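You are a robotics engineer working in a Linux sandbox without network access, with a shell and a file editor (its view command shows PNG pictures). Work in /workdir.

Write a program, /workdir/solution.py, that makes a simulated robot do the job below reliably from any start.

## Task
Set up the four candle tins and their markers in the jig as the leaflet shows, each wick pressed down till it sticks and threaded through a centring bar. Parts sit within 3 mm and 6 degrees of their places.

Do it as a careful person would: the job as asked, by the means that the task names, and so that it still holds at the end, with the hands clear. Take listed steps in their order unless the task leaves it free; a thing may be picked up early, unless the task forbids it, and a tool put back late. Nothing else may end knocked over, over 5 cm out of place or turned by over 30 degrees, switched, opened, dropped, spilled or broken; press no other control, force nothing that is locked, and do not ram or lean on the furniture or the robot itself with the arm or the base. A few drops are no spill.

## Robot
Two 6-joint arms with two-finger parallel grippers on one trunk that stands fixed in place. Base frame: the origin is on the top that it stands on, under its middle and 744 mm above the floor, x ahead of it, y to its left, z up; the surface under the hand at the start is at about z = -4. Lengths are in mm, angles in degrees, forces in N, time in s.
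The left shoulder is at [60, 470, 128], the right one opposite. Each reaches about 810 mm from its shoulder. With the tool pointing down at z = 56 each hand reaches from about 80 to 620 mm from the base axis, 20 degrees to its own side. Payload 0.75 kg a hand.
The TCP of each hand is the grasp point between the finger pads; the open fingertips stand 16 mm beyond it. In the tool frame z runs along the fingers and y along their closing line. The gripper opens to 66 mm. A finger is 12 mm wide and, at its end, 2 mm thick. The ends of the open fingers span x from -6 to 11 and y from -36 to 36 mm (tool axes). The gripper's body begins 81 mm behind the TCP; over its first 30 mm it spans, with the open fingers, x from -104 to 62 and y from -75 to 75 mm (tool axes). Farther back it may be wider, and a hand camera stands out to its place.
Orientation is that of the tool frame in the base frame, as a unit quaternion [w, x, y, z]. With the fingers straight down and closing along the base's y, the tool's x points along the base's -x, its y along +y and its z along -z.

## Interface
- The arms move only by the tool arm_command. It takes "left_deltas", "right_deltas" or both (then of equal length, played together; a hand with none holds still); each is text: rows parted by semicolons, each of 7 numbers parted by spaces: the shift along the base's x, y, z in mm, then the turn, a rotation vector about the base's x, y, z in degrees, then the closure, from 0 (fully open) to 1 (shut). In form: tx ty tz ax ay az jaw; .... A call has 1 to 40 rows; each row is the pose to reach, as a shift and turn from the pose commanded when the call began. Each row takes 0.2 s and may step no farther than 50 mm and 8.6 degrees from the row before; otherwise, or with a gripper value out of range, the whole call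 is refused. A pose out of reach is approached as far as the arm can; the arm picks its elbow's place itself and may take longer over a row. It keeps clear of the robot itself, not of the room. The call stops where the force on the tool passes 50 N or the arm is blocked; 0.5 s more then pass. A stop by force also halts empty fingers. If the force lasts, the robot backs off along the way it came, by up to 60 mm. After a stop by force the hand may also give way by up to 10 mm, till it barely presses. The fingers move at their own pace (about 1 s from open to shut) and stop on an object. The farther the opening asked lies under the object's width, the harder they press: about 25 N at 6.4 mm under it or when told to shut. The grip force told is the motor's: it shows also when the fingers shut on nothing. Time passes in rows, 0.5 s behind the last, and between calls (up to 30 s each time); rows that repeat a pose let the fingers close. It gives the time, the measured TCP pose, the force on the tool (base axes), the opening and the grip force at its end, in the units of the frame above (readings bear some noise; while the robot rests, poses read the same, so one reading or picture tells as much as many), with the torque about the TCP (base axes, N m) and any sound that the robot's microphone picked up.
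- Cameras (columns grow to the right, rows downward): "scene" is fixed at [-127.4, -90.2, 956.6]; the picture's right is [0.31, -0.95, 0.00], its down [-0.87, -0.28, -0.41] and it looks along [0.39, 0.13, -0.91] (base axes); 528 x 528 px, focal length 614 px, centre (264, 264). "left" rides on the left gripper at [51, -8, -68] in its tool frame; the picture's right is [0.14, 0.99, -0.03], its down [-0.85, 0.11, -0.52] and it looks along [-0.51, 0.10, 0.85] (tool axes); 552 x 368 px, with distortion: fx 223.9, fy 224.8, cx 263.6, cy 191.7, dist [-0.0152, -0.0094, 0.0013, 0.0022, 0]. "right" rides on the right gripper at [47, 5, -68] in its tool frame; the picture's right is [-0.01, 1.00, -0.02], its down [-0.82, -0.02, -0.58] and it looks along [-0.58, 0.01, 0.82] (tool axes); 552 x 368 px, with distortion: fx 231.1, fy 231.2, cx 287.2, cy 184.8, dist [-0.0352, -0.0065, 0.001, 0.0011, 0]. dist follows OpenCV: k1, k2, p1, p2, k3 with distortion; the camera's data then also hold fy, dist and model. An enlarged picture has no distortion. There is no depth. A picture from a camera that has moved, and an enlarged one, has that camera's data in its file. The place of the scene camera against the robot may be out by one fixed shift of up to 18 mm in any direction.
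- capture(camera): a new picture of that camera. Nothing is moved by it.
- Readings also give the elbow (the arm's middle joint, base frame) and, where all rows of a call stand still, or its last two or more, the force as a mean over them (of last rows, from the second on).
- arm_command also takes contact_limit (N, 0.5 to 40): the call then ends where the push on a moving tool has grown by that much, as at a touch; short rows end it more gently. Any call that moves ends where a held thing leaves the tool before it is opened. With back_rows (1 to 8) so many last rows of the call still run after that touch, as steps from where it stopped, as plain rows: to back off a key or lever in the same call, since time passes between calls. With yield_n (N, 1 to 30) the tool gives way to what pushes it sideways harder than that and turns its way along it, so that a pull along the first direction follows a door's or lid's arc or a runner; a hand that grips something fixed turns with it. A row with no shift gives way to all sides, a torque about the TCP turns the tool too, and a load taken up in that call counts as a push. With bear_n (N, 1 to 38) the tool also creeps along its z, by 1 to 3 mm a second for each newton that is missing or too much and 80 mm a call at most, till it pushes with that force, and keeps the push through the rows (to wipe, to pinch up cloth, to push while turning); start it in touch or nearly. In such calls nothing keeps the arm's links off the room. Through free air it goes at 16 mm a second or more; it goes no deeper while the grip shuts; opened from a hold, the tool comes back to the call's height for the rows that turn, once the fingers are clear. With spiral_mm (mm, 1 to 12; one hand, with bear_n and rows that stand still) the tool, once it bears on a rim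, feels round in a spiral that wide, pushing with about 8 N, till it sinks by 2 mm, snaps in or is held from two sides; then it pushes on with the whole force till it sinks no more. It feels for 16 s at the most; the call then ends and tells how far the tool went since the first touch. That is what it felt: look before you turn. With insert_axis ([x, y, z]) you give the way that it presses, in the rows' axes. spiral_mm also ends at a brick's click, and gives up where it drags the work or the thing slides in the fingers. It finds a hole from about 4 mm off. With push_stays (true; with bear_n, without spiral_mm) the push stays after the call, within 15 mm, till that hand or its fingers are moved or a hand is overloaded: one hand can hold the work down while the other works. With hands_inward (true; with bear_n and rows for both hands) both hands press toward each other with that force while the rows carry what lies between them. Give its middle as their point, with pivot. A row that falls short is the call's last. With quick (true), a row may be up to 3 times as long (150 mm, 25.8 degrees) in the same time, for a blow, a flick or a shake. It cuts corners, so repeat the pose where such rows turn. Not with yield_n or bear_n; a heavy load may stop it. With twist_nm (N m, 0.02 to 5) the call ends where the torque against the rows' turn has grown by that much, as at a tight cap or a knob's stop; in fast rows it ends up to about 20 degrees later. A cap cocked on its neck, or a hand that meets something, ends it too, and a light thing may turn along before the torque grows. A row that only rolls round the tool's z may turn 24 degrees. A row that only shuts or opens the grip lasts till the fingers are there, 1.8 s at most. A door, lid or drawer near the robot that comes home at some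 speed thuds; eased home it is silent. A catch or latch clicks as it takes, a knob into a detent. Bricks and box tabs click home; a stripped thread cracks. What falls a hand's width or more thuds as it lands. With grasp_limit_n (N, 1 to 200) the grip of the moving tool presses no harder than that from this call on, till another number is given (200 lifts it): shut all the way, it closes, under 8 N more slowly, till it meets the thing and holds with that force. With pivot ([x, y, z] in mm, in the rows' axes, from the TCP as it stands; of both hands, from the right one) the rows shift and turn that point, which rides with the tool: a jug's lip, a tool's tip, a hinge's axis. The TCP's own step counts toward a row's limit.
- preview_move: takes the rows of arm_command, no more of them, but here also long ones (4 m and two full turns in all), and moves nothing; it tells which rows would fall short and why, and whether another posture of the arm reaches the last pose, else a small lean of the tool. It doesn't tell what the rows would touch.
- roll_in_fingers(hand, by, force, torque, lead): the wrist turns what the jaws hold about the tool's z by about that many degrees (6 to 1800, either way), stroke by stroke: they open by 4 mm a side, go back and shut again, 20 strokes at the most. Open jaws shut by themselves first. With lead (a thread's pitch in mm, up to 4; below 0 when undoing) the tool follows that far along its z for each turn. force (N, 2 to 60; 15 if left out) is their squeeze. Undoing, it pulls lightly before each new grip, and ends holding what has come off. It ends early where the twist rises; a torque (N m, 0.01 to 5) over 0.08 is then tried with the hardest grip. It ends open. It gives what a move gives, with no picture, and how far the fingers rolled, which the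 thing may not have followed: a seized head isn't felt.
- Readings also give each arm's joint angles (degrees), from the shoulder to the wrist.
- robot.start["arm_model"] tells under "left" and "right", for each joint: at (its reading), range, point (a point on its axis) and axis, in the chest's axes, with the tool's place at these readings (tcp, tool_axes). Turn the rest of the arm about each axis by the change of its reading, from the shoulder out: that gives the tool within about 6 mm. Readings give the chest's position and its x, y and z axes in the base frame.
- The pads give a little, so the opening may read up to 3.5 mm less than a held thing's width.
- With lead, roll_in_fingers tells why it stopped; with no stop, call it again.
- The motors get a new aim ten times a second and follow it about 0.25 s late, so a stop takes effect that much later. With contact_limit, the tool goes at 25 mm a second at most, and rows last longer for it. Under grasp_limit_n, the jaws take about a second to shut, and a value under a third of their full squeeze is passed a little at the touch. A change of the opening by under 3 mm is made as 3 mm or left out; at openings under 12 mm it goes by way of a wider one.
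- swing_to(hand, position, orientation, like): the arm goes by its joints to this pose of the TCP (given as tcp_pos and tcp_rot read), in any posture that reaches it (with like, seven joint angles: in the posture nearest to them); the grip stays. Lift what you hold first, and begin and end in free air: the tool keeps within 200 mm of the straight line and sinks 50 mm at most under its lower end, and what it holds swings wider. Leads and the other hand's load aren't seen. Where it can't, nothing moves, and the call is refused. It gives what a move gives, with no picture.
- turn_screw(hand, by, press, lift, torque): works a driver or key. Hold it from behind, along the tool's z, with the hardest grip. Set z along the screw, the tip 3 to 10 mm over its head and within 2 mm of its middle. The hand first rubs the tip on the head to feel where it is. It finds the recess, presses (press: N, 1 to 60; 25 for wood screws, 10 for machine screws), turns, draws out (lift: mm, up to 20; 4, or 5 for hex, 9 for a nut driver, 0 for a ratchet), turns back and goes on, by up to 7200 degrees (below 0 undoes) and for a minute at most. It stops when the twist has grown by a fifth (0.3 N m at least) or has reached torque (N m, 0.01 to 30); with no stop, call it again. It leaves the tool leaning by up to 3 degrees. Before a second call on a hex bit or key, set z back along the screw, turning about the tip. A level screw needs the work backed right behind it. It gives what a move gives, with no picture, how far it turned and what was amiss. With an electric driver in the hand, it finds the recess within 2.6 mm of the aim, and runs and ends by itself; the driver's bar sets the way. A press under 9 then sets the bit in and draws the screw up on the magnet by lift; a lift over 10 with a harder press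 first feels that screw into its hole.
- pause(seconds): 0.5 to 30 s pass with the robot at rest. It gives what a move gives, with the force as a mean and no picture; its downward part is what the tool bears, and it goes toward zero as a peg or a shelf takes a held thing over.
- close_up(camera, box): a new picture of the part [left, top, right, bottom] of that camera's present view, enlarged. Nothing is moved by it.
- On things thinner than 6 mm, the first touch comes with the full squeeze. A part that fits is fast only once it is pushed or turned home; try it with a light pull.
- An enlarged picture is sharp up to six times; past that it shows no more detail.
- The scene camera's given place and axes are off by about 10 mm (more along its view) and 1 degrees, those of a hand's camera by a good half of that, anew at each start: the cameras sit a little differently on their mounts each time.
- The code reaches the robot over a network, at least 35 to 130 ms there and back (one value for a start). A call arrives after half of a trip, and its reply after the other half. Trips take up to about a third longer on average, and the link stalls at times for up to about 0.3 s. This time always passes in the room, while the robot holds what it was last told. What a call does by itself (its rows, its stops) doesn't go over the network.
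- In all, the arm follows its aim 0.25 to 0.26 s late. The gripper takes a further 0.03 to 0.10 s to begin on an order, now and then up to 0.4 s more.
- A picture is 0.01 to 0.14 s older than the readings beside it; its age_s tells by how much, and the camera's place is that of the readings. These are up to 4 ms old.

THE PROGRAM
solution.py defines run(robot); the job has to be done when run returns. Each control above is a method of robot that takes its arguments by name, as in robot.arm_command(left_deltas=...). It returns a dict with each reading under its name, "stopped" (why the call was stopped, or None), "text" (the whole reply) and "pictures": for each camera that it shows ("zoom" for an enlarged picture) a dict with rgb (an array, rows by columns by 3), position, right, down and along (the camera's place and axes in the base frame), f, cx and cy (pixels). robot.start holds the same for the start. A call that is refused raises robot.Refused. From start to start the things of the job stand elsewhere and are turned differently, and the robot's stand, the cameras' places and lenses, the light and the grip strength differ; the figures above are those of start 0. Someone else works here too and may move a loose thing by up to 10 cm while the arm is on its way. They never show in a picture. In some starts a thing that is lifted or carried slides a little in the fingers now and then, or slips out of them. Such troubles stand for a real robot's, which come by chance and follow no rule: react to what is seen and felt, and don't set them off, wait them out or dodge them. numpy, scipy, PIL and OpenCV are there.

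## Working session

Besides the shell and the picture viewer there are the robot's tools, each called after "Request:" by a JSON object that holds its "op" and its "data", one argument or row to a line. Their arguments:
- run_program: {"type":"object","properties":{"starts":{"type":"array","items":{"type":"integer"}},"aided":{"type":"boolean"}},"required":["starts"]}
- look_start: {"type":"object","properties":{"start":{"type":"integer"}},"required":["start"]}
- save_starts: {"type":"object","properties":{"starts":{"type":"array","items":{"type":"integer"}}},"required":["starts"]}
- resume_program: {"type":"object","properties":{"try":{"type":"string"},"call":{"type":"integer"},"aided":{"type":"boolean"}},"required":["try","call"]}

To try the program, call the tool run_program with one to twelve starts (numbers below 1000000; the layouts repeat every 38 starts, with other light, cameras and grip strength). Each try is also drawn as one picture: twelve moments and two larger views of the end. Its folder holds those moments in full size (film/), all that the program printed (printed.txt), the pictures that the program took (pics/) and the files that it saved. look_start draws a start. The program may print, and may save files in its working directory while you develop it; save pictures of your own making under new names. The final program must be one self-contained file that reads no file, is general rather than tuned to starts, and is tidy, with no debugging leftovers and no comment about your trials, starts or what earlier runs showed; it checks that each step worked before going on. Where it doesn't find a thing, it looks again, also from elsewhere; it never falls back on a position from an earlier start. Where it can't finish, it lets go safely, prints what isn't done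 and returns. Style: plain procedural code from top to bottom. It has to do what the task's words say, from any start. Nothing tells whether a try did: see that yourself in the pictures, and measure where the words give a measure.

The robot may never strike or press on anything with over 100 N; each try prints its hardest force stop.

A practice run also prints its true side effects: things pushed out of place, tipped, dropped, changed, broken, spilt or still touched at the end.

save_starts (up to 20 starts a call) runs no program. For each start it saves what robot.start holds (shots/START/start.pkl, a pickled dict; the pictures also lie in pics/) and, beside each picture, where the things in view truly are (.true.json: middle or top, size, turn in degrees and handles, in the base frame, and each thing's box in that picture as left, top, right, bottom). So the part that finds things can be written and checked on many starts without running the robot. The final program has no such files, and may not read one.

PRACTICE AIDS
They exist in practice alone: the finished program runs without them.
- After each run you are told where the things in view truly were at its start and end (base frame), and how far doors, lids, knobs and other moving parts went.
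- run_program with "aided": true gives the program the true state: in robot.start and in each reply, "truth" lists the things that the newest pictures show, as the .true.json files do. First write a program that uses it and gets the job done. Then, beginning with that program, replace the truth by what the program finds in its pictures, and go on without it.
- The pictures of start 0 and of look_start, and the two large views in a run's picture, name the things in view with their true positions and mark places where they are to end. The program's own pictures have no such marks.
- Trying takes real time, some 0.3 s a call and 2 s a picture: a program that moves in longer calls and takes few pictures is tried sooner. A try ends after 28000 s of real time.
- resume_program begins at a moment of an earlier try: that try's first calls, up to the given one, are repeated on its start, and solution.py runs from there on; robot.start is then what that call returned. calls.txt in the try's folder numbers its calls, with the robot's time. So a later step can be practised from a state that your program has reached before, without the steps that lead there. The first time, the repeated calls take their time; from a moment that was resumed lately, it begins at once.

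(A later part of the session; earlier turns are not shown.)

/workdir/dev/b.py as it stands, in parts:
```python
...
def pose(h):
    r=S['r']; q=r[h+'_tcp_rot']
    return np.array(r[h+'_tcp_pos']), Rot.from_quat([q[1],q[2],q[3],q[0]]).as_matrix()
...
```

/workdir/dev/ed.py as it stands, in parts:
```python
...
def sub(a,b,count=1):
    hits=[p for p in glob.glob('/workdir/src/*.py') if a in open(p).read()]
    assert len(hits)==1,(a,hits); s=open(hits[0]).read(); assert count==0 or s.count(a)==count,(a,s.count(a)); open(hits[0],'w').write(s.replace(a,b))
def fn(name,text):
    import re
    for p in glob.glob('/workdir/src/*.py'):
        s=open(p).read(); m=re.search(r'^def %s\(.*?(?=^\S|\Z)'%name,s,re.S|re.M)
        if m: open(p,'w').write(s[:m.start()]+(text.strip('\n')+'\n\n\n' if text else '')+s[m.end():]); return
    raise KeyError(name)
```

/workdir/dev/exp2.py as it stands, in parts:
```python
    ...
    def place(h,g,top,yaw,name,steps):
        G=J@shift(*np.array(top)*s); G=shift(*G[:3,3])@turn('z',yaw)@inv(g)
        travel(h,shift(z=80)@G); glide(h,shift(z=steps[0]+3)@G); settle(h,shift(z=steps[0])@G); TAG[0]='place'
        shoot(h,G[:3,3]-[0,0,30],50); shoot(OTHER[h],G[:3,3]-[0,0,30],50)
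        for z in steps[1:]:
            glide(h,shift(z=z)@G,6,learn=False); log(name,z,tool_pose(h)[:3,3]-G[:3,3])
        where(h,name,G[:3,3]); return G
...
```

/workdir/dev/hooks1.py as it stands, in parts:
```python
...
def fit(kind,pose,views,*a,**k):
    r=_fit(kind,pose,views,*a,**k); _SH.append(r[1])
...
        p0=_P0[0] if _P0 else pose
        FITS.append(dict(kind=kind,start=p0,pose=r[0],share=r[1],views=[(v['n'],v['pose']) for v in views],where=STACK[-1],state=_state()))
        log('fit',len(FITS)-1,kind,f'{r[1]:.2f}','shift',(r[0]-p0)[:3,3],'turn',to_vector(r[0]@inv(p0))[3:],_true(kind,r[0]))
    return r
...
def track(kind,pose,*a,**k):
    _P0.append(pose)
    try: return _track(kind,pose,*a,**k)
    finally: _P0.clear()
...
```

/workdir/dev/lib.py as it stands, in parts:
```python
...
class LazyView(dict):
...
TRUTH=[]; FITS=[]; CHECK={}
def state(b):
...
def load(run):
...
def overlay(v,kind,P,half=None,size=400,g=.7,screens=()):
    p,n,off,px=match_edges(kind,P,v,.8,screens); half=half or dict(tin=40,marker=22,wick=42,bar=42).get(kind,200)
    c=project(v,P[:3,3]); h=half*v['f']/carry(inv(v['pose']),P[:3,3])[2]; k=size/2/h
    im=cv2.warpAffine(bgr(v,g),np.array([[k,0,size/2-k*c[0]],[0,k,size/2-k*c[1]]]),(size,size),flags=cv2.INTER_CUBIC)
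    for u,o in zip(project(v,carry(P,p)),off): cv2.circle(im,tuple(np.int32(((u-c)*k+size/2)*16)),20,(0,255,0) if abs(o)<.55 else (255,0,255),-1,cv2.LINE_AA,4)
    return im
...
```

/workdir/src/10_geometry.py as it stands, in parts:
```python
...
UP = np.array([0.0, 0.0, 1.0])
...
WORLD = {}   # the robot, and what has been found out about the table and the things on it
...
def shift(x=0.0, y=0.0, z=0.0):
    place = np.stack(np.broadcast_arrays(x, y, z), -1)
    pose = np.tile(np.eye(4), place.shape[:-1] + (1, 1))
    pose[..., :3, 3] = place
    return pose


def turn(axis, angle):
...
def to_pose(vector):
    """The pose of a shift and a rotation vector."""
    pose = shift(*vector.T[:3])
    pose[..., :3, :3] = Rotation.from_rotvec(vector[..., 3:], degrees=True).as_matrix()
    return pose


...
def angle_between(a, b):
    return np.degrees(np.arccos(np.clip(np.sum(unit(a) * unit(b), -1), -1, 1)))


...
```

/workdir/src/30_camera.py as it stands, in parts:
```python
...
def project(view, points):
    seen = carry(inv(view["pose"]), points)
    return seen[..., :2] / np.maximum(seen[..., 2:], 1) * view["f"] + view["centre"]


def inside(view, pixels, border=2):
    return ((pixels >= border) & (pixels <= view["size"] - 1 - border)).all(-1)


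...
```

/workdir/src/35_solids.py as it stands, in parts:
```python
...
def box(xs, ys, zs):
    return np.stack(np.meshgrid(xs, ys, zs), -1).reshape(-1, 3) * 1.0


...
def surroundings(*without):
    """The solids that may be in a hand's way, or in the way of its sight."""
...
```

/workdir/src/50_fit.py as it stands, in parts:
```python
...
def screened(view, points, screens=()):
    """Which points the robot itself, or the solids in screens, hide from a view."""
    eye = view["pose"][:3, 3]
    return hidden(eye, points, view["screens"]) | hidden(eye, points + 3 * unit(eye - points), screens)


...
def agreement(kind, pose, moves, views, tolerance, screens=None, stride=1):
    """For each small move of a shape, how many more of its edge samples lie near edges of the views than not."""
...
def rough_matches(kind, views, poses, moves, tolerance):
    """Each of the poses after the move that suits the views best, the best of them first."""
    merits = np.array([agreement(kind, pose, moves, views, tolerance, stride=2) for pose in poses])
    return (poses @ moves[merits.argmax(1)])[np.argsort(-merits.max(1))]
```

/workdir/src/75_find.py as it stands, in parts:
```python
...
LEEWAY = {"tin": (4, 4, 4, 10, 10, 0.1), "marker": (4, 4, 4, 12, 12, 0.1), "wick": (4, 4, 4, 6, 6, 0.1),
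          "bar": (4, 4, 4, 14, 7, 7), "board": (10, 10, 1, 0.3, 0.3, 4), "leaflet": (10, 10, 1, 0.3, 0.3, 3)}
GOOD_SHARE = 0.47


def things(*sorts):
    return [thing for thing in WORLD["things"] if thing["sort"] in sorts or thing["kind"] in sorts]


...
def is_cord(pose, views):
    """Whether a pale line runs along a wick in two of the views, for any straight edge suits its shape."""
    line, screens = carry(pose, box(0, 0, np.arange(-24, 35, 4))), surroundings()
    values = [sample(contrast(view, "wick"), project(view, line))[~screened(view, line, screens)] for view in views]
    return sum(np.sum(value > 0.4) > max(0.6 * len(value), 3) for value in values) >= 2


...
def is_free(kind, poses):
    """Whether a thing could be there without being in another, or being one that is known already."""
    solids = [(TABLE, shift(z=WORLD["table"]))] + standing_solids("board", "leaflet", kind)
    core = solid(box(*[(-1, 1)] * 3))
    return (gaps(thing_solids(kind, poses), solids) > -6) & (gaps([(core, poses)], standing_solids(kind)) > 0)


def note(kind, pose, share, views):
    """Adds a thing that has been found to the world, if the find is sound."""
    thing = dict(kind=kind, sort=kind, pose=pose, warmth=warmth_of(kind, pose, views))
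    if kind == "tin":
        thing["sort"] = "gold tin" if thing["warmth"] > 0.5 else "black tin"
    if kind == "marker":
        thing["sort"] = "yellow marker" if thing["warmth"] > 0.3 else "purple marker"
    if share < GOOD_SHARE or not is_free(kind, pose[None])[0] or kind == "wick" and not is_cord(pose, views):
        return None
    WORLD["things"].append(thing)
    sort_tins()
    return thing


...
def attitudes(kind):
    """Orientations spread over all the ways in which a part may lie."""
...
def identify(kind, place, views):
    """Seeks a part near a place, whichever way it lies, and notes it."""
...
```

```bash
cd /workdir && cat src/90_job.py; cat dev/hooks1.py; cat dev/hooks_drop2.py
```

```text
# ---------------------------------------------------------------- the job

# The leaflet's steps: the sort of part for the jig's row at +y and for that at -y, the places, and the
# height of a part's middle over the jig's top.
STEPS = [("black tin", "gold tin", POCKETS, 8.7),
         ("wick", "wick", POCKETS, 28.7),
         ("bar", "bar", POCKETS, 33.0),
         ("purple marker", "yellow marker", HOLES, 7.5)]


def seats():
    """The sorts of part and their places in the jig's frame. Within a step, those far from the parts come first."""
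    ordered = []
    for first, second, places, height in STEPS:
        step = [dict(sort=first if y > 0 else second, place=shift(*np.array([x, y, height]) * WORLD["scale"]))
                for x, y in places]
        supply = np.mean([part["pose"][:3, 3] for part in things(first, second, "jig")], 0)
        shoulder = ARMS[nearer_hand(supply)]["shoulder"]
        ordered += sorted(step, key=lambda seat: -norm(goal_of(seat)[:3, 3] - shoulder))
    return ordered


def goal_of(seat):
    return WORLD["jig"] @ seat["place"]


def open_seats():
    return [seat for seat in WORLD["seats"] if not any(thing.get("seat") is seat for thing in WORLD["things"])]


def set_aside(hand):
    """Lowers the held part onto a free spot, or else back where it came from."""
    held = ARMS[hand]["held"]
    park(OTHER[hand])
    goals = (rests(held["kind"])[:, None] @ spins(held["kind"])).reshape(-1, 4, 4)
    costs = tool_costs(hand, goals @ inv(held["hold"]), held["width"])
    goals = [*goals[np.argsort(costs)[:min(3, np.isfinite(costs).sum())]], held["start"]]
    return any(put(hand, goal, False) for goal in goals)


def carry_out(move):
    """Takes a part and puts it down again. Gives it as it is thought to lie, or None if it slipped out."""
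    hand, place = move["hand"], inv(WORLD["jig"]) @ move["goal"]
    if not take(move):
        return move["part"]
    if not any(put(hand, WORLD["jig"] @ place, move["final"]) for _ in range(2)):
        set_grip(hand, 0)
        if holding(hand):
            set_aside(hand)
    if holding(hand):
        return let_go(hand)
    ARMS[hand]["held"] = None
    set_grip(hand, 66)
    seek(move["part"]["sort"], tool_pose(hand)[:3, 3])
    return None


def sits_in(part, seat, views=None):
    """Looks whether a part sits in a seat, in these views or in new ones from close by."""
    kind, goal = part["kind"], goal_of(seat)
    views = views or look_round(goal[:3, 3], 55, 3)
    pose, share = track(kind, goal, views, LEEWAY[kind], screens_for(kind, part))
    if share > GOOD_SHARE and is_at(kind, pose, goal, 3.5, 5):
        part["pose"] = pose
        return True
    return False


def over_jig(part):
    return (abs(carry(inv(WORLD["jig"]), part["pose"][:3, 3])[:2]) < JIG_HALF * WORLD["scale"]).all()


def fill(seat):
    """Brings a part into a seat, however many grips that takes. A part that lies loose on the jig comes first."""
    sort, WORLD["stuck"] = seat["sort"], False
    for attempt in range(12):
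        if attempt in (4, 8) or not loose(sort):
            survey()
        parts = [part for part in loose(sort) if over_jig(part)] or loose(sort)
        if not parts:
            break
        park(*HANDS)
        move = plan(parts, goal_of(seat))
        moved = carry_out(move) if move else drag(parts[attempt % len(parts)])
        for part in loose(sort):
            near = is_at(part["kind"], part["pose"], goal_of(seat), 8, 12)
            if near and (part.get("set down") and sits_in(part, seat) or WORLD["stuck"]):
                part["seat"] = seat
                return True
        if moved and not examine(moved):
            seek(sort, moved["pose"][:3, 3])
    return False


def review():
    """Looks over the jig. A part that is no longer in its seat counts as loose again; a wick has stuck for good."""
    follow_jig(nearer_hand(WORLD["jig"][:3, 3]))
    views = look_round(WORLD["jig"][:3, 3] + 20 * UP, 115, 4, 270)
    for part in [thing for thing in things("tin", "bar", "marker") if "seat" in thing]:
        if not (sits_in(part, part["seat"], views) or sits_in(part, part["seat"]) or sits_in(part, part["seat"])):
            if not examine(part):
                seek(part["sort"], part["pose"][:3, 3])


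def run(robot):
    wake(robot)
    park(*HANDS)
    if not any(find_jig() and calibrate() for _ in range(3)):
        print("Nothing is done: the jig was not found.")
        return
    WORLD["things"].append(dict(kind="jig", sort="jig", pose=WORLD["jig"]))
    for _ in range(3):
        if survey():
            break
    WORLD["surveyed"] = True
    WORLD["seats"] = seats()
    for _ in range(3):
        for seat in open_seats():
            if not fill(seat):
                break
        review()
        if not open_seats():
            break
    park(*HANDS)
    for seat in open_seats():
        x, y = seat["place"][:2, 3]
        print(f"Not done: the {seat['sort']} at x = {x:.0f}, y = {y:.0f} mm in the jig.")


import pickle, time, traceback, base64, zlib
np.set_printoptions(precision=1,suppress=True,linewidth=200)
_F=open('log.txt','w'); _T0=time.time(); CALLS=[0]; DEPTH=[0]; VIEWS=[]; TRUTH=[]; CHECK={}; FITS=[]; STACK=[]
def log(*a): print(f'[{time.time()-_T0:.0f} c{CALLS[0]} v{len(VIEWS)}]'+' '*len(STACK),*a,file=_F,flush=True)
def _state(): return pickle.dumps((ARMS,{k:v for k,v in WORLD.items() if k!='robot' and isinstance(k,str)}))
def _b(x):
    if isinstance(x,dict):
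        if 'hold' in x:
            L=lambda T:angle_between((T@inv(x['hold']))[:3,2],-UP)
            return f"<{x['hand']} {_b(x['part'])} cost {x.get('cost',0):.1f} lean {L(x['start']):.0f},{L(x['goal']):.0f} spot {carry(inv(x['hold']),[3.7,0,16])} -> {_b(x['goal'])} {x['final']}>"
        if 'place' in x: return f"{x['sort']}{x['place'][:2,3]}"
        if 'sort' in x: return f"{x['sort']}{_b(x['pose'])}"
        return '{}'
    if isinstance(x,np.ndarray) and x.shape==(4,4): return f"{x[:3,3]}t{angle_between(x[:3,2],UP):.1f}"
    if isinstance(x,(list,tuple)): return '('+' '.join(map(_b,x))+')' if len(x)<3 else f'#{len(x)}'
    if isinstance(x,float): return f'{x:.2f}'
    return str(x)
def _trace(name,enter=False,only_bad=False):
    if name not in globals(): return
    f=globals()[name]
    def g(*a,**k):
        if enter: log(name,*map(_b,a),'...'); CHECK[CALLS[0],name]=_state()
        STACK.append(name)
        try: r=f(*a,**k)
        finally: STACK.pop()
        if not only_bad or not r: log(name,*(() if enter else map(_b,a)),'=',_b(r))
        return r
    globals()[name]=g
for _n in 'fill survey seek take put lower sits_in drag follow_jig set_aside review'.split(): _trace(_n,True)
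for _n in 'find_jig calibrate plan press ease_in let_go identify'.split(): _trace(_n)
for _n in 'travel glide face send command'.split(): _trace(_n,only_bad=True)
_shoot=shoot
def shoot(*a,**k):
    v=_shoot(*a,**k); v['n']=len(VIEWS); VIEWS.append(dict({k:x for k,x in v.items() if k!='rgb'},tag=tuple(STACK),hand=a[0],call=CALLS[0])); return v
_fit=fit
def fit(kind,pose,views,*a,**k):
    r=_fit(kind,pose,views,*a,**k); _SH.append(r[1])
    if STACK and STACK[-1] in('take','put','sits_in','follow_jig'):
        p0=_P0[0] if _P0 else pose
        FITS.append(dict(kind=kind,start=p0,pose=r[0],share=r[1],views=[(v['n'],v['pose']) for v in views],where=STACK[-1],state=_state()))
        log('fit',len(FITS)-1,kind,f'{r[1]:.2f}','shift',(r[0]-p0)[:3,3],'turn',to_vector(r[0]@inv(p0))[3:],_true(kind,r[0]))
    return r
_track=track; _P0=[]
def track(kind,pose,*a,**k):
    _P0.append(pose)
    try: return _track(kind,pose,*a,**k)
    finally: _P0.clear()
def _true(kind,pose):
    J=[x for t in TRUTH[::-1] if t for x in t if x['name']=='wicking jig']
    X=[x for x in (TRUTH[-1] or []) if x['name'].split()[-1]==kind] if TRUTH else []
    if not(J and X) or kind=='jig': return ''
    off=WORLD['jig'][:3,3]-J[0]['centre']-[0,0,15*WORLD['scale']]
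    x=min(X,key=lambda x:norm(x['centre']+off-pose[:3,3])); return f"| true-est {x['centre']+off-pose[:3,3]} tilt {x['tilt']}/{angle_between(pose[:3,2],UP):.1f}"
_sight=sight_held
def sight_held(h,c):
    st=_state(); held=ARMS[h]['held']; p0=tool_pose(h)@held['hold']; _SH.clear(); r=_sight(h,c); p=tool_pose(h)@held['hold']; k=int(np.argmax(np.array(_SH)-[0,.1,.2]))
    FITS.append(dict(kind=held['kind'],start=p0,pose=p,share=_SH[k],views=[(len(VIEWS)-2,VIEWS[-2]['pose']),(len(VIEWS)-1,c@VIEWS[-1]['pose'])],where='lower',state=st))
    log('fit',len(FITS)-1,held['kind'],f'{_SH[k]:.2f}','shift',(p-p0)[:3,3],'turn',to_vector(p@inv(p0))[3:],f'H{k}',_true(held['kind'],p)); return r
_SH=[]
_ls=least_squares
def least_squares(*a,**k):
    r=_ls(*a,**k); log('ls',f'max {abs(r.x[5:]).max():.1f} p80 {np.percentile(abs(r.fun),80):.1f}'); return r
_identify=identify
def identify(kind,place,views):
    CHECK[CALLS[0],'identify']=_state(); CHECK[CALLS[0],'args']=(kind,place,[v['n'] for v in views]); return _identify(kind,place,views)
_settle=settle
def settle(h,t,*a):
    c=CALLS[0]; r=_settle(h,t,*a); log('settle',r,CALLS[0]-c,(tool_pose(h)-t)[:3,3]); return r
_grip=set_grip
def set_grip(h,o):
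    r=_grip(h,o); log('grip',h,f'{o:.0f}',ARMS[h]['width']); return r
_follow=follow
def follow(h,path,*a,**k):
    r=_follow(h,path,*a,**k)
    if 'ease_in' in STACK: log('follow',len(path),(tool_pose(h)-tool_pose(h,path[-1]))[:3,3])
    return r
class Spy:
    def __init__(s,r): s._r=r; s.start=r.start; s.Refused=r.Refused
    def __getattr__(s,n):
        def f(**k):
            CALLS[0]+=1; r=getattr(s._r,n)(**k)
            if n=='close_up': TRUTH.append(r.get('truth'))
            else:
                x=[l for l in r['text'].split('\n') if not l.startswith(('left_','right_','chest','clock','left joints','right joints'))]
                if x: log('REPLY',n,x)
            return r
        return f
def _score():
    try:
        T=max((t for t in TRUTH[-4:] if t),key=len); j=[x for x in T if x['name']=='wicking jig'][0]; J=shift(*j['centre'])@shift(z=15*WORLD['scale'])@level(WORLD['jig'],0)@inv(level(WORLD['jig'],0))@turn('z',heading(WORLD['jig'][:3,0])); o=[]
        for s in WORLD['seats']:
            g=(J@s['place'])[:3,3]; X=[x for x in T if all(w in x['name'] for w in s['sort'].split())]; x=min(X,key=lambda x:norm(x['centre']-g))
            o.append(f"{s['sort'].split()[-1][0]}{norm(x['centre']-g):.1f}/{x['tilt']}"+(f"/{(x['yaw']-j['yaw']+90)%180-90:.0f}" if s['sort']=='bar' else ''))
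        log('SAY',*o)
    except Exception as e: log('noscore',e)
_run=run; RESUME=None
def _main(robot): _run(robot)
def restore(robot,call,blob):
    A,W=pickle.loads(zlib.decompress(base64.b64decode(blob))); ARMS.update(A); WORLD.update(W,robot=robot); CALLS[0]=call; take_readings(robot.start)
def run(robot):
    try: _main(Spy(robot))
    except Exception: log(traceback.format_exc()); print(traceback.format_exc()[-600:])
    finally:
        log('END'); _score(); pickle.dump((VIEWS,*pickle.loads(_state()),TRUTH,FITS,CHECK),open('log.pkl','wb'))

_follow2=follow; _RNG=[]; _LEFT=[0]; _PLAN=dict(tin=0,wick=2,bar=0,marker=0); _LAST='wick'
def follow(h,path,*a,**k):
    held=ARMS[h]['held']
    if held and STACK[-2:]==['put','travel'] and _LEFT[0]>0 and held['final']:
        if not _RNG: _RNG.append(np.random.default_rng(int(abs(WORLD['jig'][0,3])*100)))
        _LEFT[0]-=1; n=max(1,int((len(path)-1)*_RNG[0].uniform(0,1))); _follow2(h,path[:n]); ARMS[h]['jaw']=max(0,1-(held['width']+20)/66); _follow2(h,path[n:n+5])
        log('SAY drop',held['kind'],tool_pose(h)[:3,3].round()); _grip(h,0); return False
    return _follow2(h,path,*a,**k)
_fill2=fill
def fill(seat):
    _LEFT[0]=_PLAN[seat['sort'].split()[-1]]; return _fill2(seat)
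_seats2=seats
def seats():
    S=_seats2(); return S[:max(i for i,s in enumerate(S) if s['sort'].endswith(_LAST))+1]
```

```bash
cd /workdir && export OMP_NUM_THREADS=1 OPENBLAS_NUM_THREADS=1 && ls shots | tr '\n' ' ' && python3 - <<'E'
import json,glob,numpy as np
np.set_printoptions(precision=0,suppress=True,linewidth=200)
rows=[]
for d in sorted(glob.glob('shots/*'),key=lambda s:int(s.split('/')[1])):
    f=glob.glob(d+'/pics/*scene.true.json')
    if not f: continue
    T=json.load(open(f[0]))
    T=T if isinstance(T,list) else T.get('things',T)
    if not rows: print([t['name'] for t in T]); print(T[0])
    g=lambda w:[t for t in T if w in t['name']]
    c=lambda t:np.array(t.get('centre',t.get('top')))[:2]
    j=g('jig')[0]
    B=[t for t in T if any(w in t['name'] for w in('board','tray','rack','stand','leaflet','card'))]
    rows.append(1)
    print(d.split('/')[1],c(j),j.get('yaw'),[(t['name'][:10],c(t).round().tolist()) for t in B])
E
cat dev/lib.py | head -80; cat dev/ed.py
```

```text
0 1 10 11 12 13 14 15 16 17 18 19 2 20 21 22 23 24 25 3 4 5 6 7 8 9 ['wicking jig', 'black candle tin', 'black candle tin', 'gold candle tin', 'gold candle tin', 'centring bar', 'centring bar', 'centring bar', 'centring bar', 'purple scent marker', 'yellow scent marker', 'tabbed wick', 'tabbed wick', 'tabbed wick', 'tabbed wick', 'wick board']
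{'name': 'wicking jig', 'centre': [282.0, 65.0, 10.0], 'size': [214.0, 158.0, 28.0], 'yaw': -100.0, 'tilt': 0, 'foot_top_z': [-4.0, 24.0], 'box': [185, 204, 343, 341]}
0 [282.  65.] -100.0 [('wick board', [306.0, -183.0])]
1 [275. 138.] -4.0 [('wick board', [365.0, -129.0])]
2 [296.  35.] -119.0 [('tin board', [344.0, 308.0])]
3 [290.  73.] 15.0 [('wick board', [281.0, -168.0])]
4 [205.  82.] -92.0 [('wicking le', [552.0, -23.0])]
5 [363.  56.] -90.0 [('wick board', [354.0, -214.0])]
6 [385.  -7.] -106.0 [('wick board', [350.0, -252.0])]
7 [398.  85.] -67.0 [('wick board', [377.0, -156.0])]
8 [218.  74.] -170.0 [('wick board', [301.0, -194.0])]
9 [261.  37.] 40.0 [('tin board', [369.0, 283.0])]
10 [216.  34.] 99.0 [('tin board', [293.0, 322.0])]
11 [364. 103.] -175.0 [('wick board', [362.0, -215.0])]
12 [351. -26.] -177.0 [('tin board', [350.0, 282.0])]
13 [323. 104.] 152.0 [('wick board', [365.0, -161.0])]
14 [354.  -1.] 97.0 [('wick board', [298.0, -240.0])]
15 [249.  58.] -92.0 [('wicking le', [540.0, 62.0]), ('tin board', [294.0, 304.0])]
16 [265.  33.] -87.0 [('tin board', [374.0, 302.0])]
17 [290.   8.] 18.0 [('wicking le', [562.0, -26.0])]
18 [313.  34.] -163.0 [('wick board', [382.0, -199.0])]
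19 [206.  81.] 73.0 [('tin board', [325.0, 309.0])]
20 [350. 132.] 175.0 [('wick board', [342.0, -181.0])]
21 [335.  57.] 16.0 [('wick board', [379.0, -178.0])]
22 [219.  38.] -8.0 [('wicking le', [572.0, 32.0])]
23 [321. -13.] -1.0 [('wick board', [343.0, -231.0])]
24 [344.  74.] 156.0 [('tin board', [384.0, 310.0])]
25 [243.  25.] -169.0 [('wick board', [350.0, -219.0])]
import sys,glob,pickle,time,json,os
sys.path.insert(0,'/workdir/dev')
from plot import *
for _f in sorted(glob.glob('/workdir/src/*.py')): exec(compile(open(_f).read(),_f,'exec'))
np.set_printoptions(precision=2,suppress=True,linewidth=200)
class LazyView(dict):
    def __missing__(self,k):
        if k=='rgb': self[k]=np.float32(cv2.imread(self['file'])[...,::-1]); return self[k]
        raise KeyError(k)
TRUTH=[]; FITS=[]; CHECK={}
def state(b):
    A,W=pickle.loads(b); ARMS.clear(); ARMS.update(A); WORLD.update(W); _fix()
def _fix():
    WORLD.setdefault('surveyed',True); WORLD['things']=[t for t in WORLD.get('things',[]) if t['kind']!='unseen']
def load(run):
    V,A,W,*R=pickle.load(open(f'/workdir/runs/{run}/log.pkl','rb'))
    ARMS.clear();ARMS.update(A);WORLD.clear();WORLD.update(W);_fix(); TRUTH[:]=R[0] if R else []; FITS[:]=R[1] if len(R)>1 else []; CHECK.clear(); CHECK.update(R[2] if len(R)>2 else {})
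    for v in V:
        v.setdefault('slack',.01)
        if 'screens' not in v: v['screens']=finger_solids(v['tool'],v['width'])
    F=sorted(glob.glob(f'/workdir/runs/{run}/pics/*_zoom.png'),key=lambda f:int(f.split('/')[-1].split('_')[0]))
    assert len(F)==len(V),(len(F),len(V))
    return [LazyView({k:x for k,x in v.items() if k!='rgb'},file=f) for v,f in zip(V,F)]
def bgr(v,g=1): return np.uint8(255*(v['rgb'][...,::-1]/255)**g).copy()
def dots(im,v,P,col=(0,255,255),z=1):
    for u in project(v,np.reshape(P,(-1,3))):
        if abs(u).max()<3000: cv2.circle(im,tuple(np.int32(((u+.5)*z-.5)*16)),10,col,-1,cv2.LINE_AA,4)
def rect(v,T,a,b,ra,rb,k,tick=10,g=.6,off=(0,0,0)):
    A,B=np.meshgrid(np.arange(ra[0],ra[1],1/k),np.arange(rb[1],rb[0],-1/k)); P=A[...,None]*np.array(a)+B[...,None]*np.array(b)+off
    im=sample(bgr(v,g),project(v,carry(T,P.reshape(-1,3)))).reshape(A.shape+(3,)).copy(); o=im.copy()
    for x in np.arange(np.ceil(ra[0]/tick)*tick,ra[1],tick):
        u=int(round((x-ra[0])*k)); cv2.line(o,(u,0),(u,9999),(0,255,255)); [cv2.putText(i,f'{x:g}',(u-8,10),0,.35,(255,0,0)) for i in(im,o)]
    for y in np.arange(np.ceil(rb[0]/tick)*tick,rb[1],tick):
        u=int(round((rb[1]-y)*k)); cv2.line(o,(0,u),(9999,u),(0,255,255)); [cv2.putText(i,f'{y:g}',(0,u+3),0,.35,(255,0,0)) for i in(im,o)]
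    return cv2.addWeighted(im,.75,o,.25,0)
RUNS=['009_start17','009_start13']+[f'010_start{n}' for n in (1,2,4,5,7,10,11,20,23,25)]
def truths():
    T=list({(x['name'],tuple(x['centre'])):dict(x) for t in TRUTH if t for x in t}.values())
    j=[x for x in T if x['name']=='wicking jig'][0]; off=WORLD['jig'][:3,3]-j['centre']-[0,0,15*WORLD['scale']]
    for x in T: x['p']=x['centre']+off; x['kind']=x['name'].split()[-1]
    return T
def poses():
    O={}
    for k in (0,1): O.update(pickle.load(open(f'/workdir/dev/poses{k}.pkl','rb')))
    return O
def overlay(v,kind,P,half=None,size=400,g=.7,screens=()):
    p,n,off,px=match_edges(kind,P,v,.8,screens); half=half or dict(tin=40,marker=22,wick=42,bar=42).get(kind,200)
    c=project(v,P[:3,3]); h=half*v['f']/carry(inv(v['pose']),P[:3,3])[2]; k=size/2/h
    im=cv2.warpAffine(bgr(v,g),np.array([[k,0,size/2-k*c[0]],[0,k,size/2-k*c[1]]]),(size,size),flags=cv2.INTER_CUBIC)
    for u,o in zip(project(v,carry(P,p)),off): cv2.circle(im,tuple(np.int32(((u-c)*k+size/2)*16)),20,(0,255,0) if abs(o)<.55 else (255,0,255),-1,cv2.LINE_AA,4)
    return im
def world(r):
    V=load(r); W={}
    for k in (0,1): W.update(pickle.load(open(f'/workdir/dev/worlds{k}.pkl','rb')))
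    WORLD['things']=W[r]
    for h in HANDS: ARMS[h]['joints']=joints_for(h,shift(240, -370 * SIDE[h], 200) @ pointing(75 * SIDE[h], 12))
    return V
def lean(T): return angle_between(T[:3,2],-UP)
def brief(m):
    return f"{m['kind'][0]}{m['hand'][0].upper()}{m['cost']:.0f}({lean(m['start']@inv(m['hold'])):.0f},{lean(m['goal']@inv(m['hold'])):.0f})"+('' if m['final'] else '>%d,%d,%s'%(*m['goal'][:2,3],'xyz'[abs(m['goal'][2,:3]).argmax()]+'-+'[int(m['goal'][2,:3].sum()>0)]))
FULL=[os.path.basename(os.path.dirname(f)) for f in sorted(glob.glob('/workdir/runs/*/log.txt')) if f>='/workdir/runs/011']
def start_truths(V):
    n=min([i for i,v in enumerate(V) if 'fill' in v['tag']]+[len(V)]); full=TRUTH[:]; TRUTH[:]=full[:n]; T=truths(); TRUTH[:]=full; return T,n
def surveys(run):
    """yields tile views with WORLD things = what was finally found"""
    if run in RUNS:
        V=world(run); yield [v for v in V if isinstance(v['tag'],str) and v['tag'].startswith('tile')],V
    else:
        V=load(run); first=min(k for k in CHECK if k[1]=='fill')
        for c,n in sorted(CHECK):
            if n=='survey' and c<first[0]:
                state(CHECK[first]); yield [v for v in V if v['call']>c][:24],[v for v in V if v['call']<=first[0]]
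import glob
def sub(a,b,count=1):
    hits=[p for p in glob.glob('/workdir/src/*.py') if a in open(p).read()]
    assert len(hits)==1,(a,hits); s=open(hits[0]).read(); assert count==0 or s.count(a)==count,(a,s.count(a)); open(hits[0],'w').write(s.replace(a,b))
def fn(name,text):
    import re
    for p in glob.glob('/workdir/src/*.py'):
        s=open(p).read(); m=re.search(r'^def %s\(.*?(?=^\S|\Z)'%name,s,re.S|re.M)
        if m: open(p,'w').write(s[:m.start()]+(text.strip('\n')+'\n\n\n' if text else '')+s[m.end():]); return
    raise KeyError(name)
```

```bash
cd /workdir && cp -r src /tmp/src_bak4 && awk 'length>120{print FILENAME":"FNR": "length": "$0}' src/*.py; python3 -m pyflakes --version; python3 -m pycodestyle --version
```

```text
src/20_arm.py:52: 122:     bend = np.arccos(np.clip((np.sum(wrist ** 2, -1) - UPPER_ARM ** 2 - FOREARM ** 2) / (2 * UPPER_ARM * FOREARM), -1, 1))
src/20_arm.py:172: 124:     WORLD.update(robot=robot, scale=0.96, table=-4.0, things=[], surveyed=False, stuck=False, dice=np.random.default_rng(0))
src/30_camera.py:45: 130:                 joints=arm["joints"], mount=mount, slack=0.01, screens=finger_solids(tool, arm["width"]) + other_arm_solids(hand))
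src/35_solids.py:85: 127:     return finger_solids(tool, opening) + [(body, tool) for body in PALM] + [(FOREARM_BODY, elbow), (UPPER_ARM_BODY, shoulder)]
src/40_shapes.py:71: 125:     return np.concatenate([line_edge(radius * way + [0, 0, low], radius * way + [0, 0, high], way, spacing) for way in ways])
src/40_shapes.py:108: 155:     return np.r_[flank_edges(eye, 1.4, -31, 38), end_edge(eye, 7.5, -36.5, 24, 1), half_of(eye, circle_edge([0, 0, 37.7], 1.3, 12), -np.sign(eye[2] - 38))]
src/40_shapes.py:114: 138:     edges = np.concatenate([ring_edge(low, spacing), ring_edge(high, spacing)] + [line_edge(a, b, a, spacing) for a, b in zip(low, high)])
src/50_fit.py:55: 122:     merit = peaks * np.sqrt(abs(here)) * np.maximum(1 - 0.6 * (steps[1:-1] / limit) ** 2, 0) * (abs(steps[1:-1]) <= limit)
src/50_fit.py:76: 123:         effect = np.c_[normals, np.radians(np.cross(points, normals)), block_diag(*[match[1] for match in matches])][found]
src/50_fit.py:104: 122:         maps = [cv2.distanceTransform(np.uint8(~edges | ((heading(slope) - 22.5 * (way - 1)) % 180 > 45)), cv2.DIST_L2, 3)
src/50_fit.py:120: 129:             seen = np.tensordot(np.float32(inv(view["pose"]) @ pose @ moves)[:, :3], np.float32(np.insert(points, 3, 1, 1).T), 1)
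src/50_fit.py:121: 127:             columns, rows = (np.clip(seen[:, axis] / np.maximum(seen[:, 2], 1) * view["f"] + float(view["centre"][axis] + 0.5),
src/60_travel.py:34: 123:         routes = [[start, *rises[count % 4:][:1], via, *falls[count // 4 % 4:][:1], end] for count, via in enumerate(vias)]
src/60_travel.py:48: 129:     joints = joints_for(hand, shift(*target) @ pointing(heading(target - arm["shoulder"]) + yaw, pitch, roll) @ shift(*-ahead.T))
src/60_travel.py:49: 123:     joints = joints[(joint_margin(joints) > 3) & (tool_pose(hand, joints)[:, 2, 3] > WORLD["table"] + SAFE_HEIGHT)][:count]
src/60_travel.py:58: 126:     novelty = np.min([np.full(len(eyes), 48)] + [angle_between(eyes - target, v["pose"][:3, 3] - target) for v in earlier], 0)
src/75_find.py:82: 123:             if len(things(kind)) < count and all(norm((other["pose"] - pose)[:3, 3]) > 4 * step for other in things(kind)):
src/75_find.py:93: 130:     return np.concatenate([turn("z", np.linspace(0, 360, int(360 / step * np.sin(np.radians(tilt))) + 1, False)) @ turn("y", tilt)
src/75_find.py:112: 127:                           - 14 * len(views) * (kind == "tin" and find[0][2, 2] < -0.5) + 999 * is_free(kind, find[0][None])[0])
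src/75_find.py:180: 127:     sweep("board", 2, views, np.array([(320, 310), (320, -220)]), np.arange(0, 180, 5), BOARD_HEIGHT * WORLD["scale"], 340, 10)
src/75_find.py:188: 122:     return len(things("leaflet", "board")) == 3 and all(len(things(sort)) == count for sort, (count, *_) in SORTS.items())
src/80_plan.py:17: 128: RESTS = {"tin": [("y", 0, 1), ("y", 90, 360)], "marker": [("y", 0, 1), ("y", 90, 360)], "wick": [("y", 0, 1), ("y", 94.6, 360)],
src/80_plan.py:97: 124:     taking = np.concatenate([grip_costs(kind, part["pose"][None], tools, widths, part) for part in parts]) + extras[:, None]
src/80_plan.py:113: 124:                 start=parts[part]["pose"] @ spins(kind)[spin], goal=targets[target] @ spins(kind)[twist], final=target == 0,
src/85_handle.py:44: 121:         ARMS[hand]["held"] = dict(move, hold=shift(*carry(inv(tool_pose(hand)), tool[:3, 3]) * [1, 0, 1]) @ move["hold"])
src/85_handle.py:199: 127:     costs = np.array([tool_costs(hand, tools, -5, part) + tool_costs(hand, ways[:, None] @ tools, -5, part) for hand in HANDS])
python3.13: No module named pyflakes
python3.13: No module named pycodestyle
```

```bash
cd /workdir && export OMP_NUM_THREADS=1 OPENBLAS_NUM_THREADS=1 && cat dev/t_hunt.py; grep -E "identify|seek|survey|SAY" runs/016_start45/log.txt | sed -n 16,75p | cut -c1-150
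```

```text
exec(open('dev/lib.py').read())
def look_round(*a): return []
def identify(kind,place,views):
    for t in missing:
        d=carry(inv(t['pose']),place)
        if t['kind']==kind and norm(d/{"bar": (22, 15, 15), "wick": (11, 11, 34)}.get(kind, 17))<1.05:
            missing[:]=[m for m in missing if m is not t]; WORLD['things'].append(t); o.append('+'); return t
    o.append('-')
for run in (RUNS+FULL)[int(sys.argv[1])::2]:
    for T,V in surveys(run):
        kinds=sys.argv[2:] or ['bar','marker']; missing=things(*kinds); o=[]
        for t in missing: forget(t)
        for sort in SORTS: hunt(sort,T,np.zeros(3),700); o.append(' '*(sort.split()[-1] in kinds))
        print(run[-2:],''.join(o),'MISS'*len(missing),end='| ',flush=True)
[286 c208 v98] survey = True
[447 c356 v147]    SAY drop wick [408. 156. 169.]
[449 c359 v147]  seek wick [407.6 155.8 168.2] ...
[465 c373 v154]   identify wick [395.6 185.8  60.7] #3 = None
[473 c379 v157]   identify wick [443.6  68.8  68.7] #3 = None
[485 c386 v160]   identify wick [374.6  -0.2  28.7] #3 = None
[496 c393 v163]   identify wick [467.6  20.8  28.7] #3 = None
[505 c399 v166]   identify wick [365.6  26.8  68.7] #3 = None
[515 c405 v169]   identify wick [425.6 122.8  60.7] #3 = None
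[515 c405 v169]   survey ...
[580 c460 v196]    identify wick [339.1 -98.5  44.2] #3 = wick[339.2 -98.3  44.1]t0.3
[588 c466 v199]    identify wick [395.7 -93.2  43.7] #3 = wick[395.6 -93.5  43.8]t0.0
[596 c472 v202]    identify wick [452.5 -88.3  44.1] #3 = wick[452.7 -88.5  44.2]t0.3
[606 c479 v205]    identify wick [398.7 124.6  45.4] #3 = None
[617 c485 v208]    identify marker [135.  355.   16.7] #3 = purple marker[136.3 353.3  11.2]t0.3
[627 c491 v211]    identify marker [220.  315.   16.7] #3 = yellow marker[220.3 317.1  11.3]t0.1
[641 c498 v214]    identify bar [ 205.  -190.     6.7] #3 = bar[ 204.4 -187.9    1.5]t0.2
[652 c504 v217]    identify bar [ 380.  -150.    26.7] #3 = bar[ 380.9 -149.5   18.4]t0.6
[661 c510 v220]    identify bar [ 430.  -210.    26.7] #3 = bar[ 426.4 -207.4   18.8]t0.1
[672 c516 v223]    identify bar [ 325.  -215.    26.7] #3 = bar[ 319.4 -218.1   18.6]t0.3
[691 c522 v226]    identify wick [ 166.  -438.    16.7] #3 = None
[704 c529 v229]    identify wick [403.  183.   60.7] #3 = None
[715 c535 v232]    identify wick [ -5.  393.   56.7] #3 = None
[725 c541 v235]    identify wick [325.  147.   68.7] #3 = None
[735 c548 v238]    identify wick [ 313.  -252.    36.7] #3 = None
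[747 c555 v241]    identify wick [349.   60.   68.7] #3 = None
[747 c555 v241]   survey = False
[747 c555 v241]  seek = None
[765 c566 v242]    SAY drop wick [409. 157. 142.]
[768 c569 v242]  seek wick [408.7 157.5 142.6] ...
[783 c583 v249]   identify wick [405.7 151.5  64.7] #3 = wick[405.8 163.4  50.9]t0.1
[793 c590 v252]   identify wick [330.7  -1.5  60.7] #3 = None
[804 c597 v255]   identify wick [435.7 166.5  28.7] #3 = None
[813 c603 v258]   identify wick [402.7 139.5  64.7] #3 = None
[823 c609 v261]   identify wick [438.7  88.5  28.7] #3 = None
[831 c615 v264]   identify wick [321.7 130.5  60.7] #3 = None
[843 c622 v267]   identify wick [441.7  73.5  68.7] #3 = None
[843 c622 v267]   survey ...
[912 c677 v294]    identify wick [395.4 -92.8  44.7] #3 = wick[395.8 -93.7  44.4]t0.2
[919 c683 v297]    identify wick [452.2 -87.9  44.2] #3 = wick[452.3 -88.3  44. ]t0.1
[930 c690 v300]    identify wick [405.7 163.9  50.7] #3 = wick[405.9 163.6  50.8]t0.1
[940 c696 v303]    identify marker [135.  355.   16.7] #3 = purple marker[136.2 353.4  11.1]t0.3
[949 c702 v306]    identify marker [220.  315.   16.7] #3 = yellow marker[220.3 317.3  11.4]t0.4
[963 c709 v309]    identify bar [ 205.  -185.     6.7] #3 = bar[ 204.6 -188.2    1.1]t0.6
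[973 c715 v312]    identify bar [ 310.  -225.    21.7] #3 = bar[ 319.4 -218.2   18.2]t0.3
[983 c721 v315]    identify bar [ 435.  -205.    21.7] #3 = bar[ 426.6 -205.2   17.4]t13.4
[992 c727 v318]    identify bar [ 380.  -150.    26.7] #3 = bar[ 381.  -149.2   18.2]t0.6
[1013 c734 v321]    identify wick [412.  186.   68.7] #3 = None
[1024 c741 v324]    identify wick [  49.  -360.     8.7] #3 = None
[1034 c748 v327]    identify wick [325.  150.   64.7] #3 = None
[1043 c754 v330]    identify wick [364.   48.   68.7] #3 = None
[1052 c760 v333]    identify wick [406.   99.   68.7] #3 = None
[1061 c766 v336]    identify wick [400.  198.   28.7] #3 = None
[1061 c766 v336]   survey = False
[1061 c766 v336]  seek = None
[1120 c810 v347]    SAY drop wick [446.  92. 141.]
[1123 c813 v347]  seek wick [446.2  92.  140.9] ...
[1138 c827 v354]   identify wick [401.2 188.   60.7] #3 = None
[1150 c834 v357]   identify wick [356.2  -4.   28.7] #3 = None
[1163 c841 v360]   identify wick [332.2 143.   60.7] #3 = None
```

```bash
cd /workdir && export OMP_NUM_THREADS=1 OPENBLAS_NUM_THREADS=1 && rm -f /tmp/m.png && cat > dev/t_id.py <<'E'
exec(open('dev/lib.py').read())
run=sys.argv[1]; V=load(run); rows=[]
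_note=note
def note(kind,pose,share,views):
    r=_note(kind,pose,share,views); print(kind,pose[:3,3],'z',pose[:3,2],f'{share:.2f}',r is not None)
    rows.append(np.hstack([overlay(v,kind,pose,60,330) for v in (views*3)[:3]])); return r
for c in map(int,sys.argv[2:]):
    state(CHECK[c,'identify']); kind,place,ns=CHECK[c,'args']; identify(kind,place,[V[n] for n in ns])
    T=TRUTH[ns[-1]]
    if T: print('   true',[(x['centre'],x['tilt']) for x in T if kind in x['name'] and norm(x['centre']-place)<70])
cv2.imwrite('/tmp/m.png',np.vstack(rows))
E
python3 dev/t_id.py 016_start45 479 721 373
```

```text
wick [398.62 125.01  57.98] z [-0.  0.  1.] 0.89 False
   true [([398.0, 85.0, 8.0], 0), ([404.0, 123.0, 58.0], 0)]
bar [ 426.59 -205.2    17.35] z [ 0.01 -0.23  0.97] 0.66 True
   true [([431.0, -209.0, 19.0], 0)]
wick [389.1 181.2  38.5] z [-0.42 -0.29 -0.86] 0.29 False
   true [([404.0, 123.0, 58.0], 0)]
```

View /tmp/m.png

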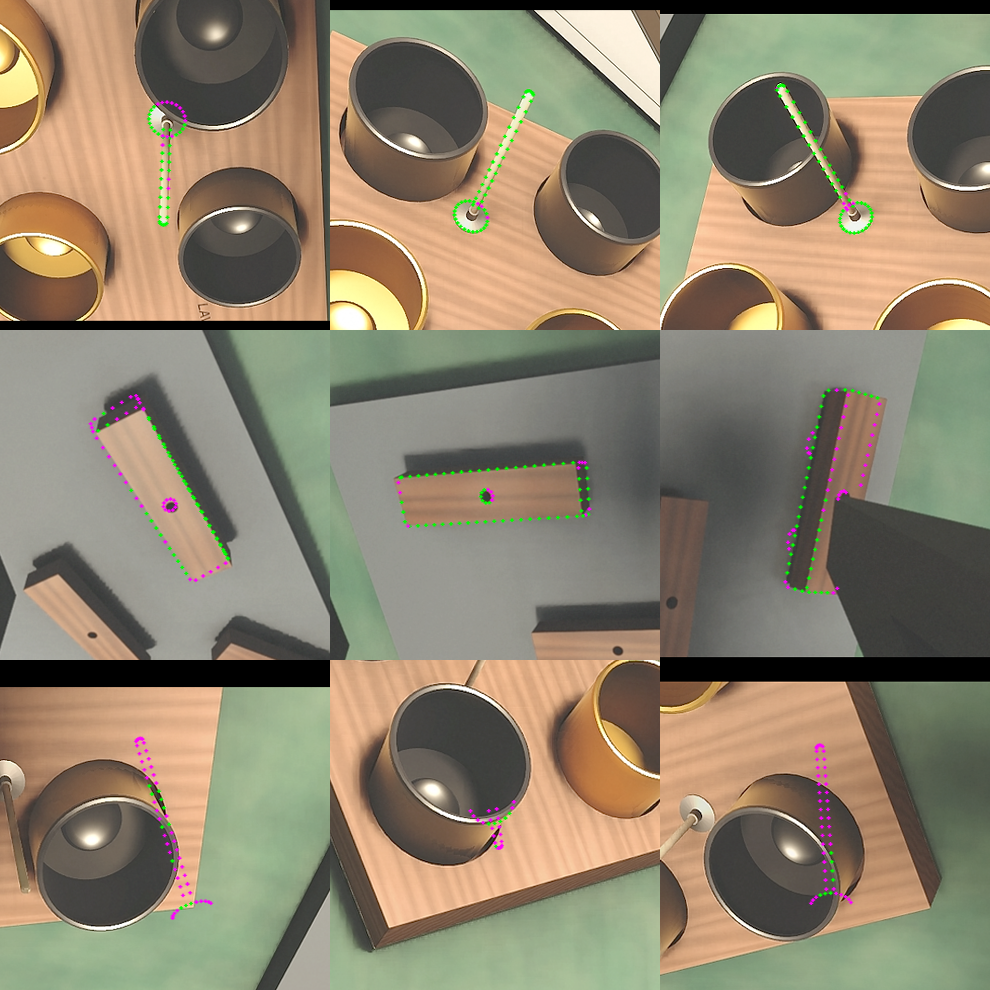

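```bash
cd /workdir && export OMP_NUM_THREADS=1 OPENBLAS_NUM_THREADS=1 && python3 - <<'E'
exec(open('dev/ed.py').read())
sub('''    if share < GOOD_SHARE or not is_free(kind, pose[None])[0] or kind == "wick" and not is_cord(pose, views):
        return None
''','''    if share < GOOD_SHARE or not is_free(kind, pose[None])[0]:
        return None
    if kind == "wick" and share < SURE_SHARE and not is_cord(pose, views):
        return None
''')
sub('GOOD_SHARE = 0.47\n','GOOD_SHARE, SURE_SHARE = 0.47, 0.78   # of a shape\'s edges, met in the pictures\n')
fn('identify','''
def likeness(kind, pose, views, screens):
    """How well a pose suits the views. A tin's bottom looks like its rim, so upside down it must suit clearly better."""
    doubt = 14 * len(views) * (kind == "tin" and pose[2, 2] < -0.5) + 999 * ~is_free(kind, pose[None])[0]
    return agreement(kind, pose, shift([0]), views, 0.8, screens)[0] - doubt


def identify(kind, place, views):
    """Seeks a part near a place, whichever way it lies, and notes it. The best match is also tried flat and flipped."""
    screens = surroundings()
    views = [view for view in views if inside(view, project(view, place), 15) and not screened(view, place[None])[0]]
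    views = sorted(views, key=lambda view: norm(view["pose"][:3, 3] - place) / view["f"])[:5]
    if len(views) < 2:
        return None
    moves = box(*[np.arange(-32, 33, 4)] * 3)
    moves = moves[norm(moves / {"bar": (22, 15, 15), "wick": (15, 15, 34)}.get(kind, 17), axis=1) < 1]
    rough = rough_matches(kind, views, shift(*place) @ attitudes(kind), shift(*moves.T), 4)
    rough = rough[np.argsort(~is_free(kind, shift(z=3) @ rough), kind="stable")[:14]]
    for _ in range(2):
        finds = [track(kind, pose, views, LEEWAY[kind], screens) for pose in rough]
        pose, share = max(finds, key=lambda find: likeness(kind, find[0], views, screens))
        flat = pose @ to_pose(np.r_[0, 0, 0, np.degrees(np.cross(pose[2, :3].round(), pose[2, :3]))])
        twins = np.r_[[flat], pose @ turn("x", np.array([90, 180, 270] if kind == "bar" else [180, 180]))]
        rough = [pose, pose, *twins, *rough_matches(kind, views, twins, shift(*moves.T / 2), 3)]
    return note(kind, pose, share, views)
''')
E
cat > dev/t_idall.py <<'E'
exec(open('dev/lib.py').read())
_note=note; last=[]
def note(kind,pose,share,views):
    c=is_cord(pose,views) if kind=='wick' else None
    r=_note(kind,pose,share,views); last[:]=[pose,share,c]; return r
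for run in sys.argv[2:]:
    V=load(run); J=[x for t in TRUTH if t for x in t if x['name']=='wicking jig'][0]
    for c,_ in sorted(k for k in CHECK if k[1]=='args')[int(sys.argv[1])::2]:
        state(CHECK[c,'identify']); kind,place,ns=CHECK[c,'args']; last.clear()
        if not ns: continue
        off=WORLD['jig'][:3,3]-J['centre']-[0,0,15*WORLD['scale']]
        X=[x for n in ns for x in TRUTH[n] if x['name'].endswith(kind) and all(norm(x['centre']+off-t['pose'][:3,3])>6 for t in things(kind))]
        r=identify(kind,place,[LazyView(V[n]) for n in ns])
        if not last: continue
        x=min(X,key=lambda x:norm(x['centre']+off-last[0][:3,3])) if X else dict(centre=np.full(3,999),tilt=0)
        print(run[-2:],c,kind,r is not None,f"{last[1]:.2f}",last[2],f"{norm(x['centre']+off-last[0][:3,3]):.1f} {norm(x['centre']+off-place):.0f}",x['tilt'],f"{angle_between(last[0][:3,2],UP):.0f}",flush=True)
E
(python3 dev/t_idall.py 0 016_start45 016_start49 016_start51 > /tmp/id0.txt 2>&1 &  python3 dev/t_idall.py 1 016_start45 016_start49 016_start51 > /tmp/id1.txt 2>&1; wait); wc -l /tmp/id?.txt
```

```text
  134 /tmp/id0.txt
  133 /tmp/id1.txt
  267 total
```

```bash
cd /workdir && cat /tmp/id0.txt /tmp/id1.txt | python3 -c "
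import sys
R=[l.split() for l in sys.stdin]
good=0
for r in R:
    ok=r[3]=='True'; sh=float(r[4]); e=float(r[6]); d=float(r[7]); dt=abs(float(r[8])-float(r[9]))
    if ok and e<2 and dt<3: good+=1; continue
    if not ok and d>35 and sh<0.6: continue
    print(*r)
print(good,len(R))
"
```

```text
45 721 bar True 0.66 None 2.8 10 0 13
45 867 wick True 0.58 True 80.4 66 0 84
45 902 wick False 0.60 False 134.0 139 52 90
45 968 wick False 0.67 False 82.5 63 0 88
49 388 wick True 0.49 True 116.4 115 0 90
49 420 wick False 0.60 False 180.1 155 0 90
49 432 wick False 0.65 False 134.2 125 0 90
49 544 bar True 0.97 None 2.0 9 0 0
49 878 bar True 0.93 None 2.0 10 0 0
49 1233 marker True 0.93 None 2.0 3 0 0
49 1333 wick True 0.95 True 2.0 2 0 0
49 1365 wick False 0.93 False 230.8 242 0 0
51 190 bar True 0.84 None 2.0 8 90 90
51 391 wick True 0.79 False 111.8 113 95 92
51 445 wick False 0.68 False 166.2 136 95 75
51 572 wick False 0.60 False 92.1 93 0 89
51 678 wick True 0.57 True 132.3 121 0 85
51 974 wick False 0.91 True 127.2 131 0 0
51 998 wick True 0.97 False 171.6 172 0 91
51 1099 wick False 0.65 False 211.5 221 95 90
51 1209 wick False 0.68 False 179.7 193 0 91
45 860 wick False 0.64 False 155.5 187 0 93
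45 1020 wick False 0.72 False 64.0 50 19 91
45 1055 wick False 0.67 False 175.7 168 0 90
45 1305 wick True 0.61 True 2.0 13 95 94
49 145 tin True 0.79 None 3.0 3 0 0
49 619 wick True 0.82 True 2.7 14 95 94
49 713 wick True 0.89 True 2.0 2 95 94
49 771 wick False 0.70 False 355.9 369 95 90
49 1033 wick True 0.84 True 2.0 4 95 95
49 1046 wick False 0.84 True 311.5 315 0 0
49 1385 wick False 0.89 True 321.6 311 0 0
49 1473 bar True 0.96 None 2.0 11 0 1
49 1519 wick False 0.47 False 32.1 33 0 139
51 434 wick True 0.48 True 136.4 113 95 92
51 707 wick False 0.69 False 136.1 155 0 89
51 732 wick False 0.63 False 232.3 225 0 88
51 832 wick False 0.65 False 209.9 211 95 91
51 967 wick True 0.83 False 124.8 142 0 89
51 1106 wick True 0.87 True 2.0 12 95 94
51 1215 wick False 0.79 True 156.5 157 0 0
152 267
```

```bash
cd /workdir && export OMP_NUM_THREADS=1 OPENBLAS_NUM_THREADS=1 && rm -f /tmp/m.png && cat > /tmp/a.py <<'E'
exec(open('dev/lib.py').read())
V=load('016_start45'); c=721
state(CHECK[516,'identify']); true=[t for t in things('bar') if abs(t['pose'][0,3]-426)<5][0]['pose']
state(CHECK[c,'identify']); kind,place,ns=CHECK[c,'args']; views=[V[n] for n in ns]
_l=likeness
def likeness(kind,pose,views,screens):
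    r=_l(kind,pose,views,screens); print(pose[:3,3],f'{angle_between(pose[:3,2],UP):.0f} {r:.0f}',end=' | '); return r
identify(kind,place,views); print(); WORLD['things'].pop()
print(likeness(kind,true,views,surroundings()),[fit(kind,true,[v],(1,.8),(.1,)*6)[1] for v in views])
cv2.imwrite('/tmp/m.png',np.hstack([overlay(v,kind,true,45,400) for v in views]))
E
python3 /tmp/a.py
```

```text
[ 426.79 -205.09   17.18] 14 68 | [ 426.66 -205.41   18.28] 14 70 | [ 426.66 -205.39   18.28] 14 70 | [ 426.77 -205.12   17.21] 14 69 | [ 427.47 -204.87   16.4 ] 16 36 | [ 426.41 -205.2    17.53] 14 72 | [ 426.56 -205.34   17.27] 12 73 | [ 426.47 -205.76   19.54] 13 72 | [ 426.54 -205.23   17.37] 13 72 | [ 426.46 -207.47   18.37] 1 83 | [ 426.65 -205.39   18.29] 14 71 | [ 426.59 -205.81   17.3 ] 9 76 | [ 426.67 -205.34   17.23] 12 74 | [ 426.27 -213.08   17.46] 33 -1011 | [ 426.59 -205.2    17.35] 13 72 | [ 426.65 -205.41   18.3 ] 14 71 | [ 426.65 -205.42   18.31] 14 71 | [ 426.48 -205.52   18.52] 109 -44 | [ 426.74 -206.25   21.68] 167 20 | [ 426.57 -207.82   18.67] 101 -14 | [ 426.64 -205.38   18.23] 14 71 | [ 426.69 -206.27   21.82] 167 22 | [ 426.56 -207.83   18.67] 101 -14 | [ 426.2  -203.21   17.7 ] 79 4 | 
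[ 426.42 -207.38   18.78] 0 81 | 80.58787903888825 [np.float64(0.8666666666666667), np.float64(0.9361702127659575), np.float64(0.8723404255319149)]
```

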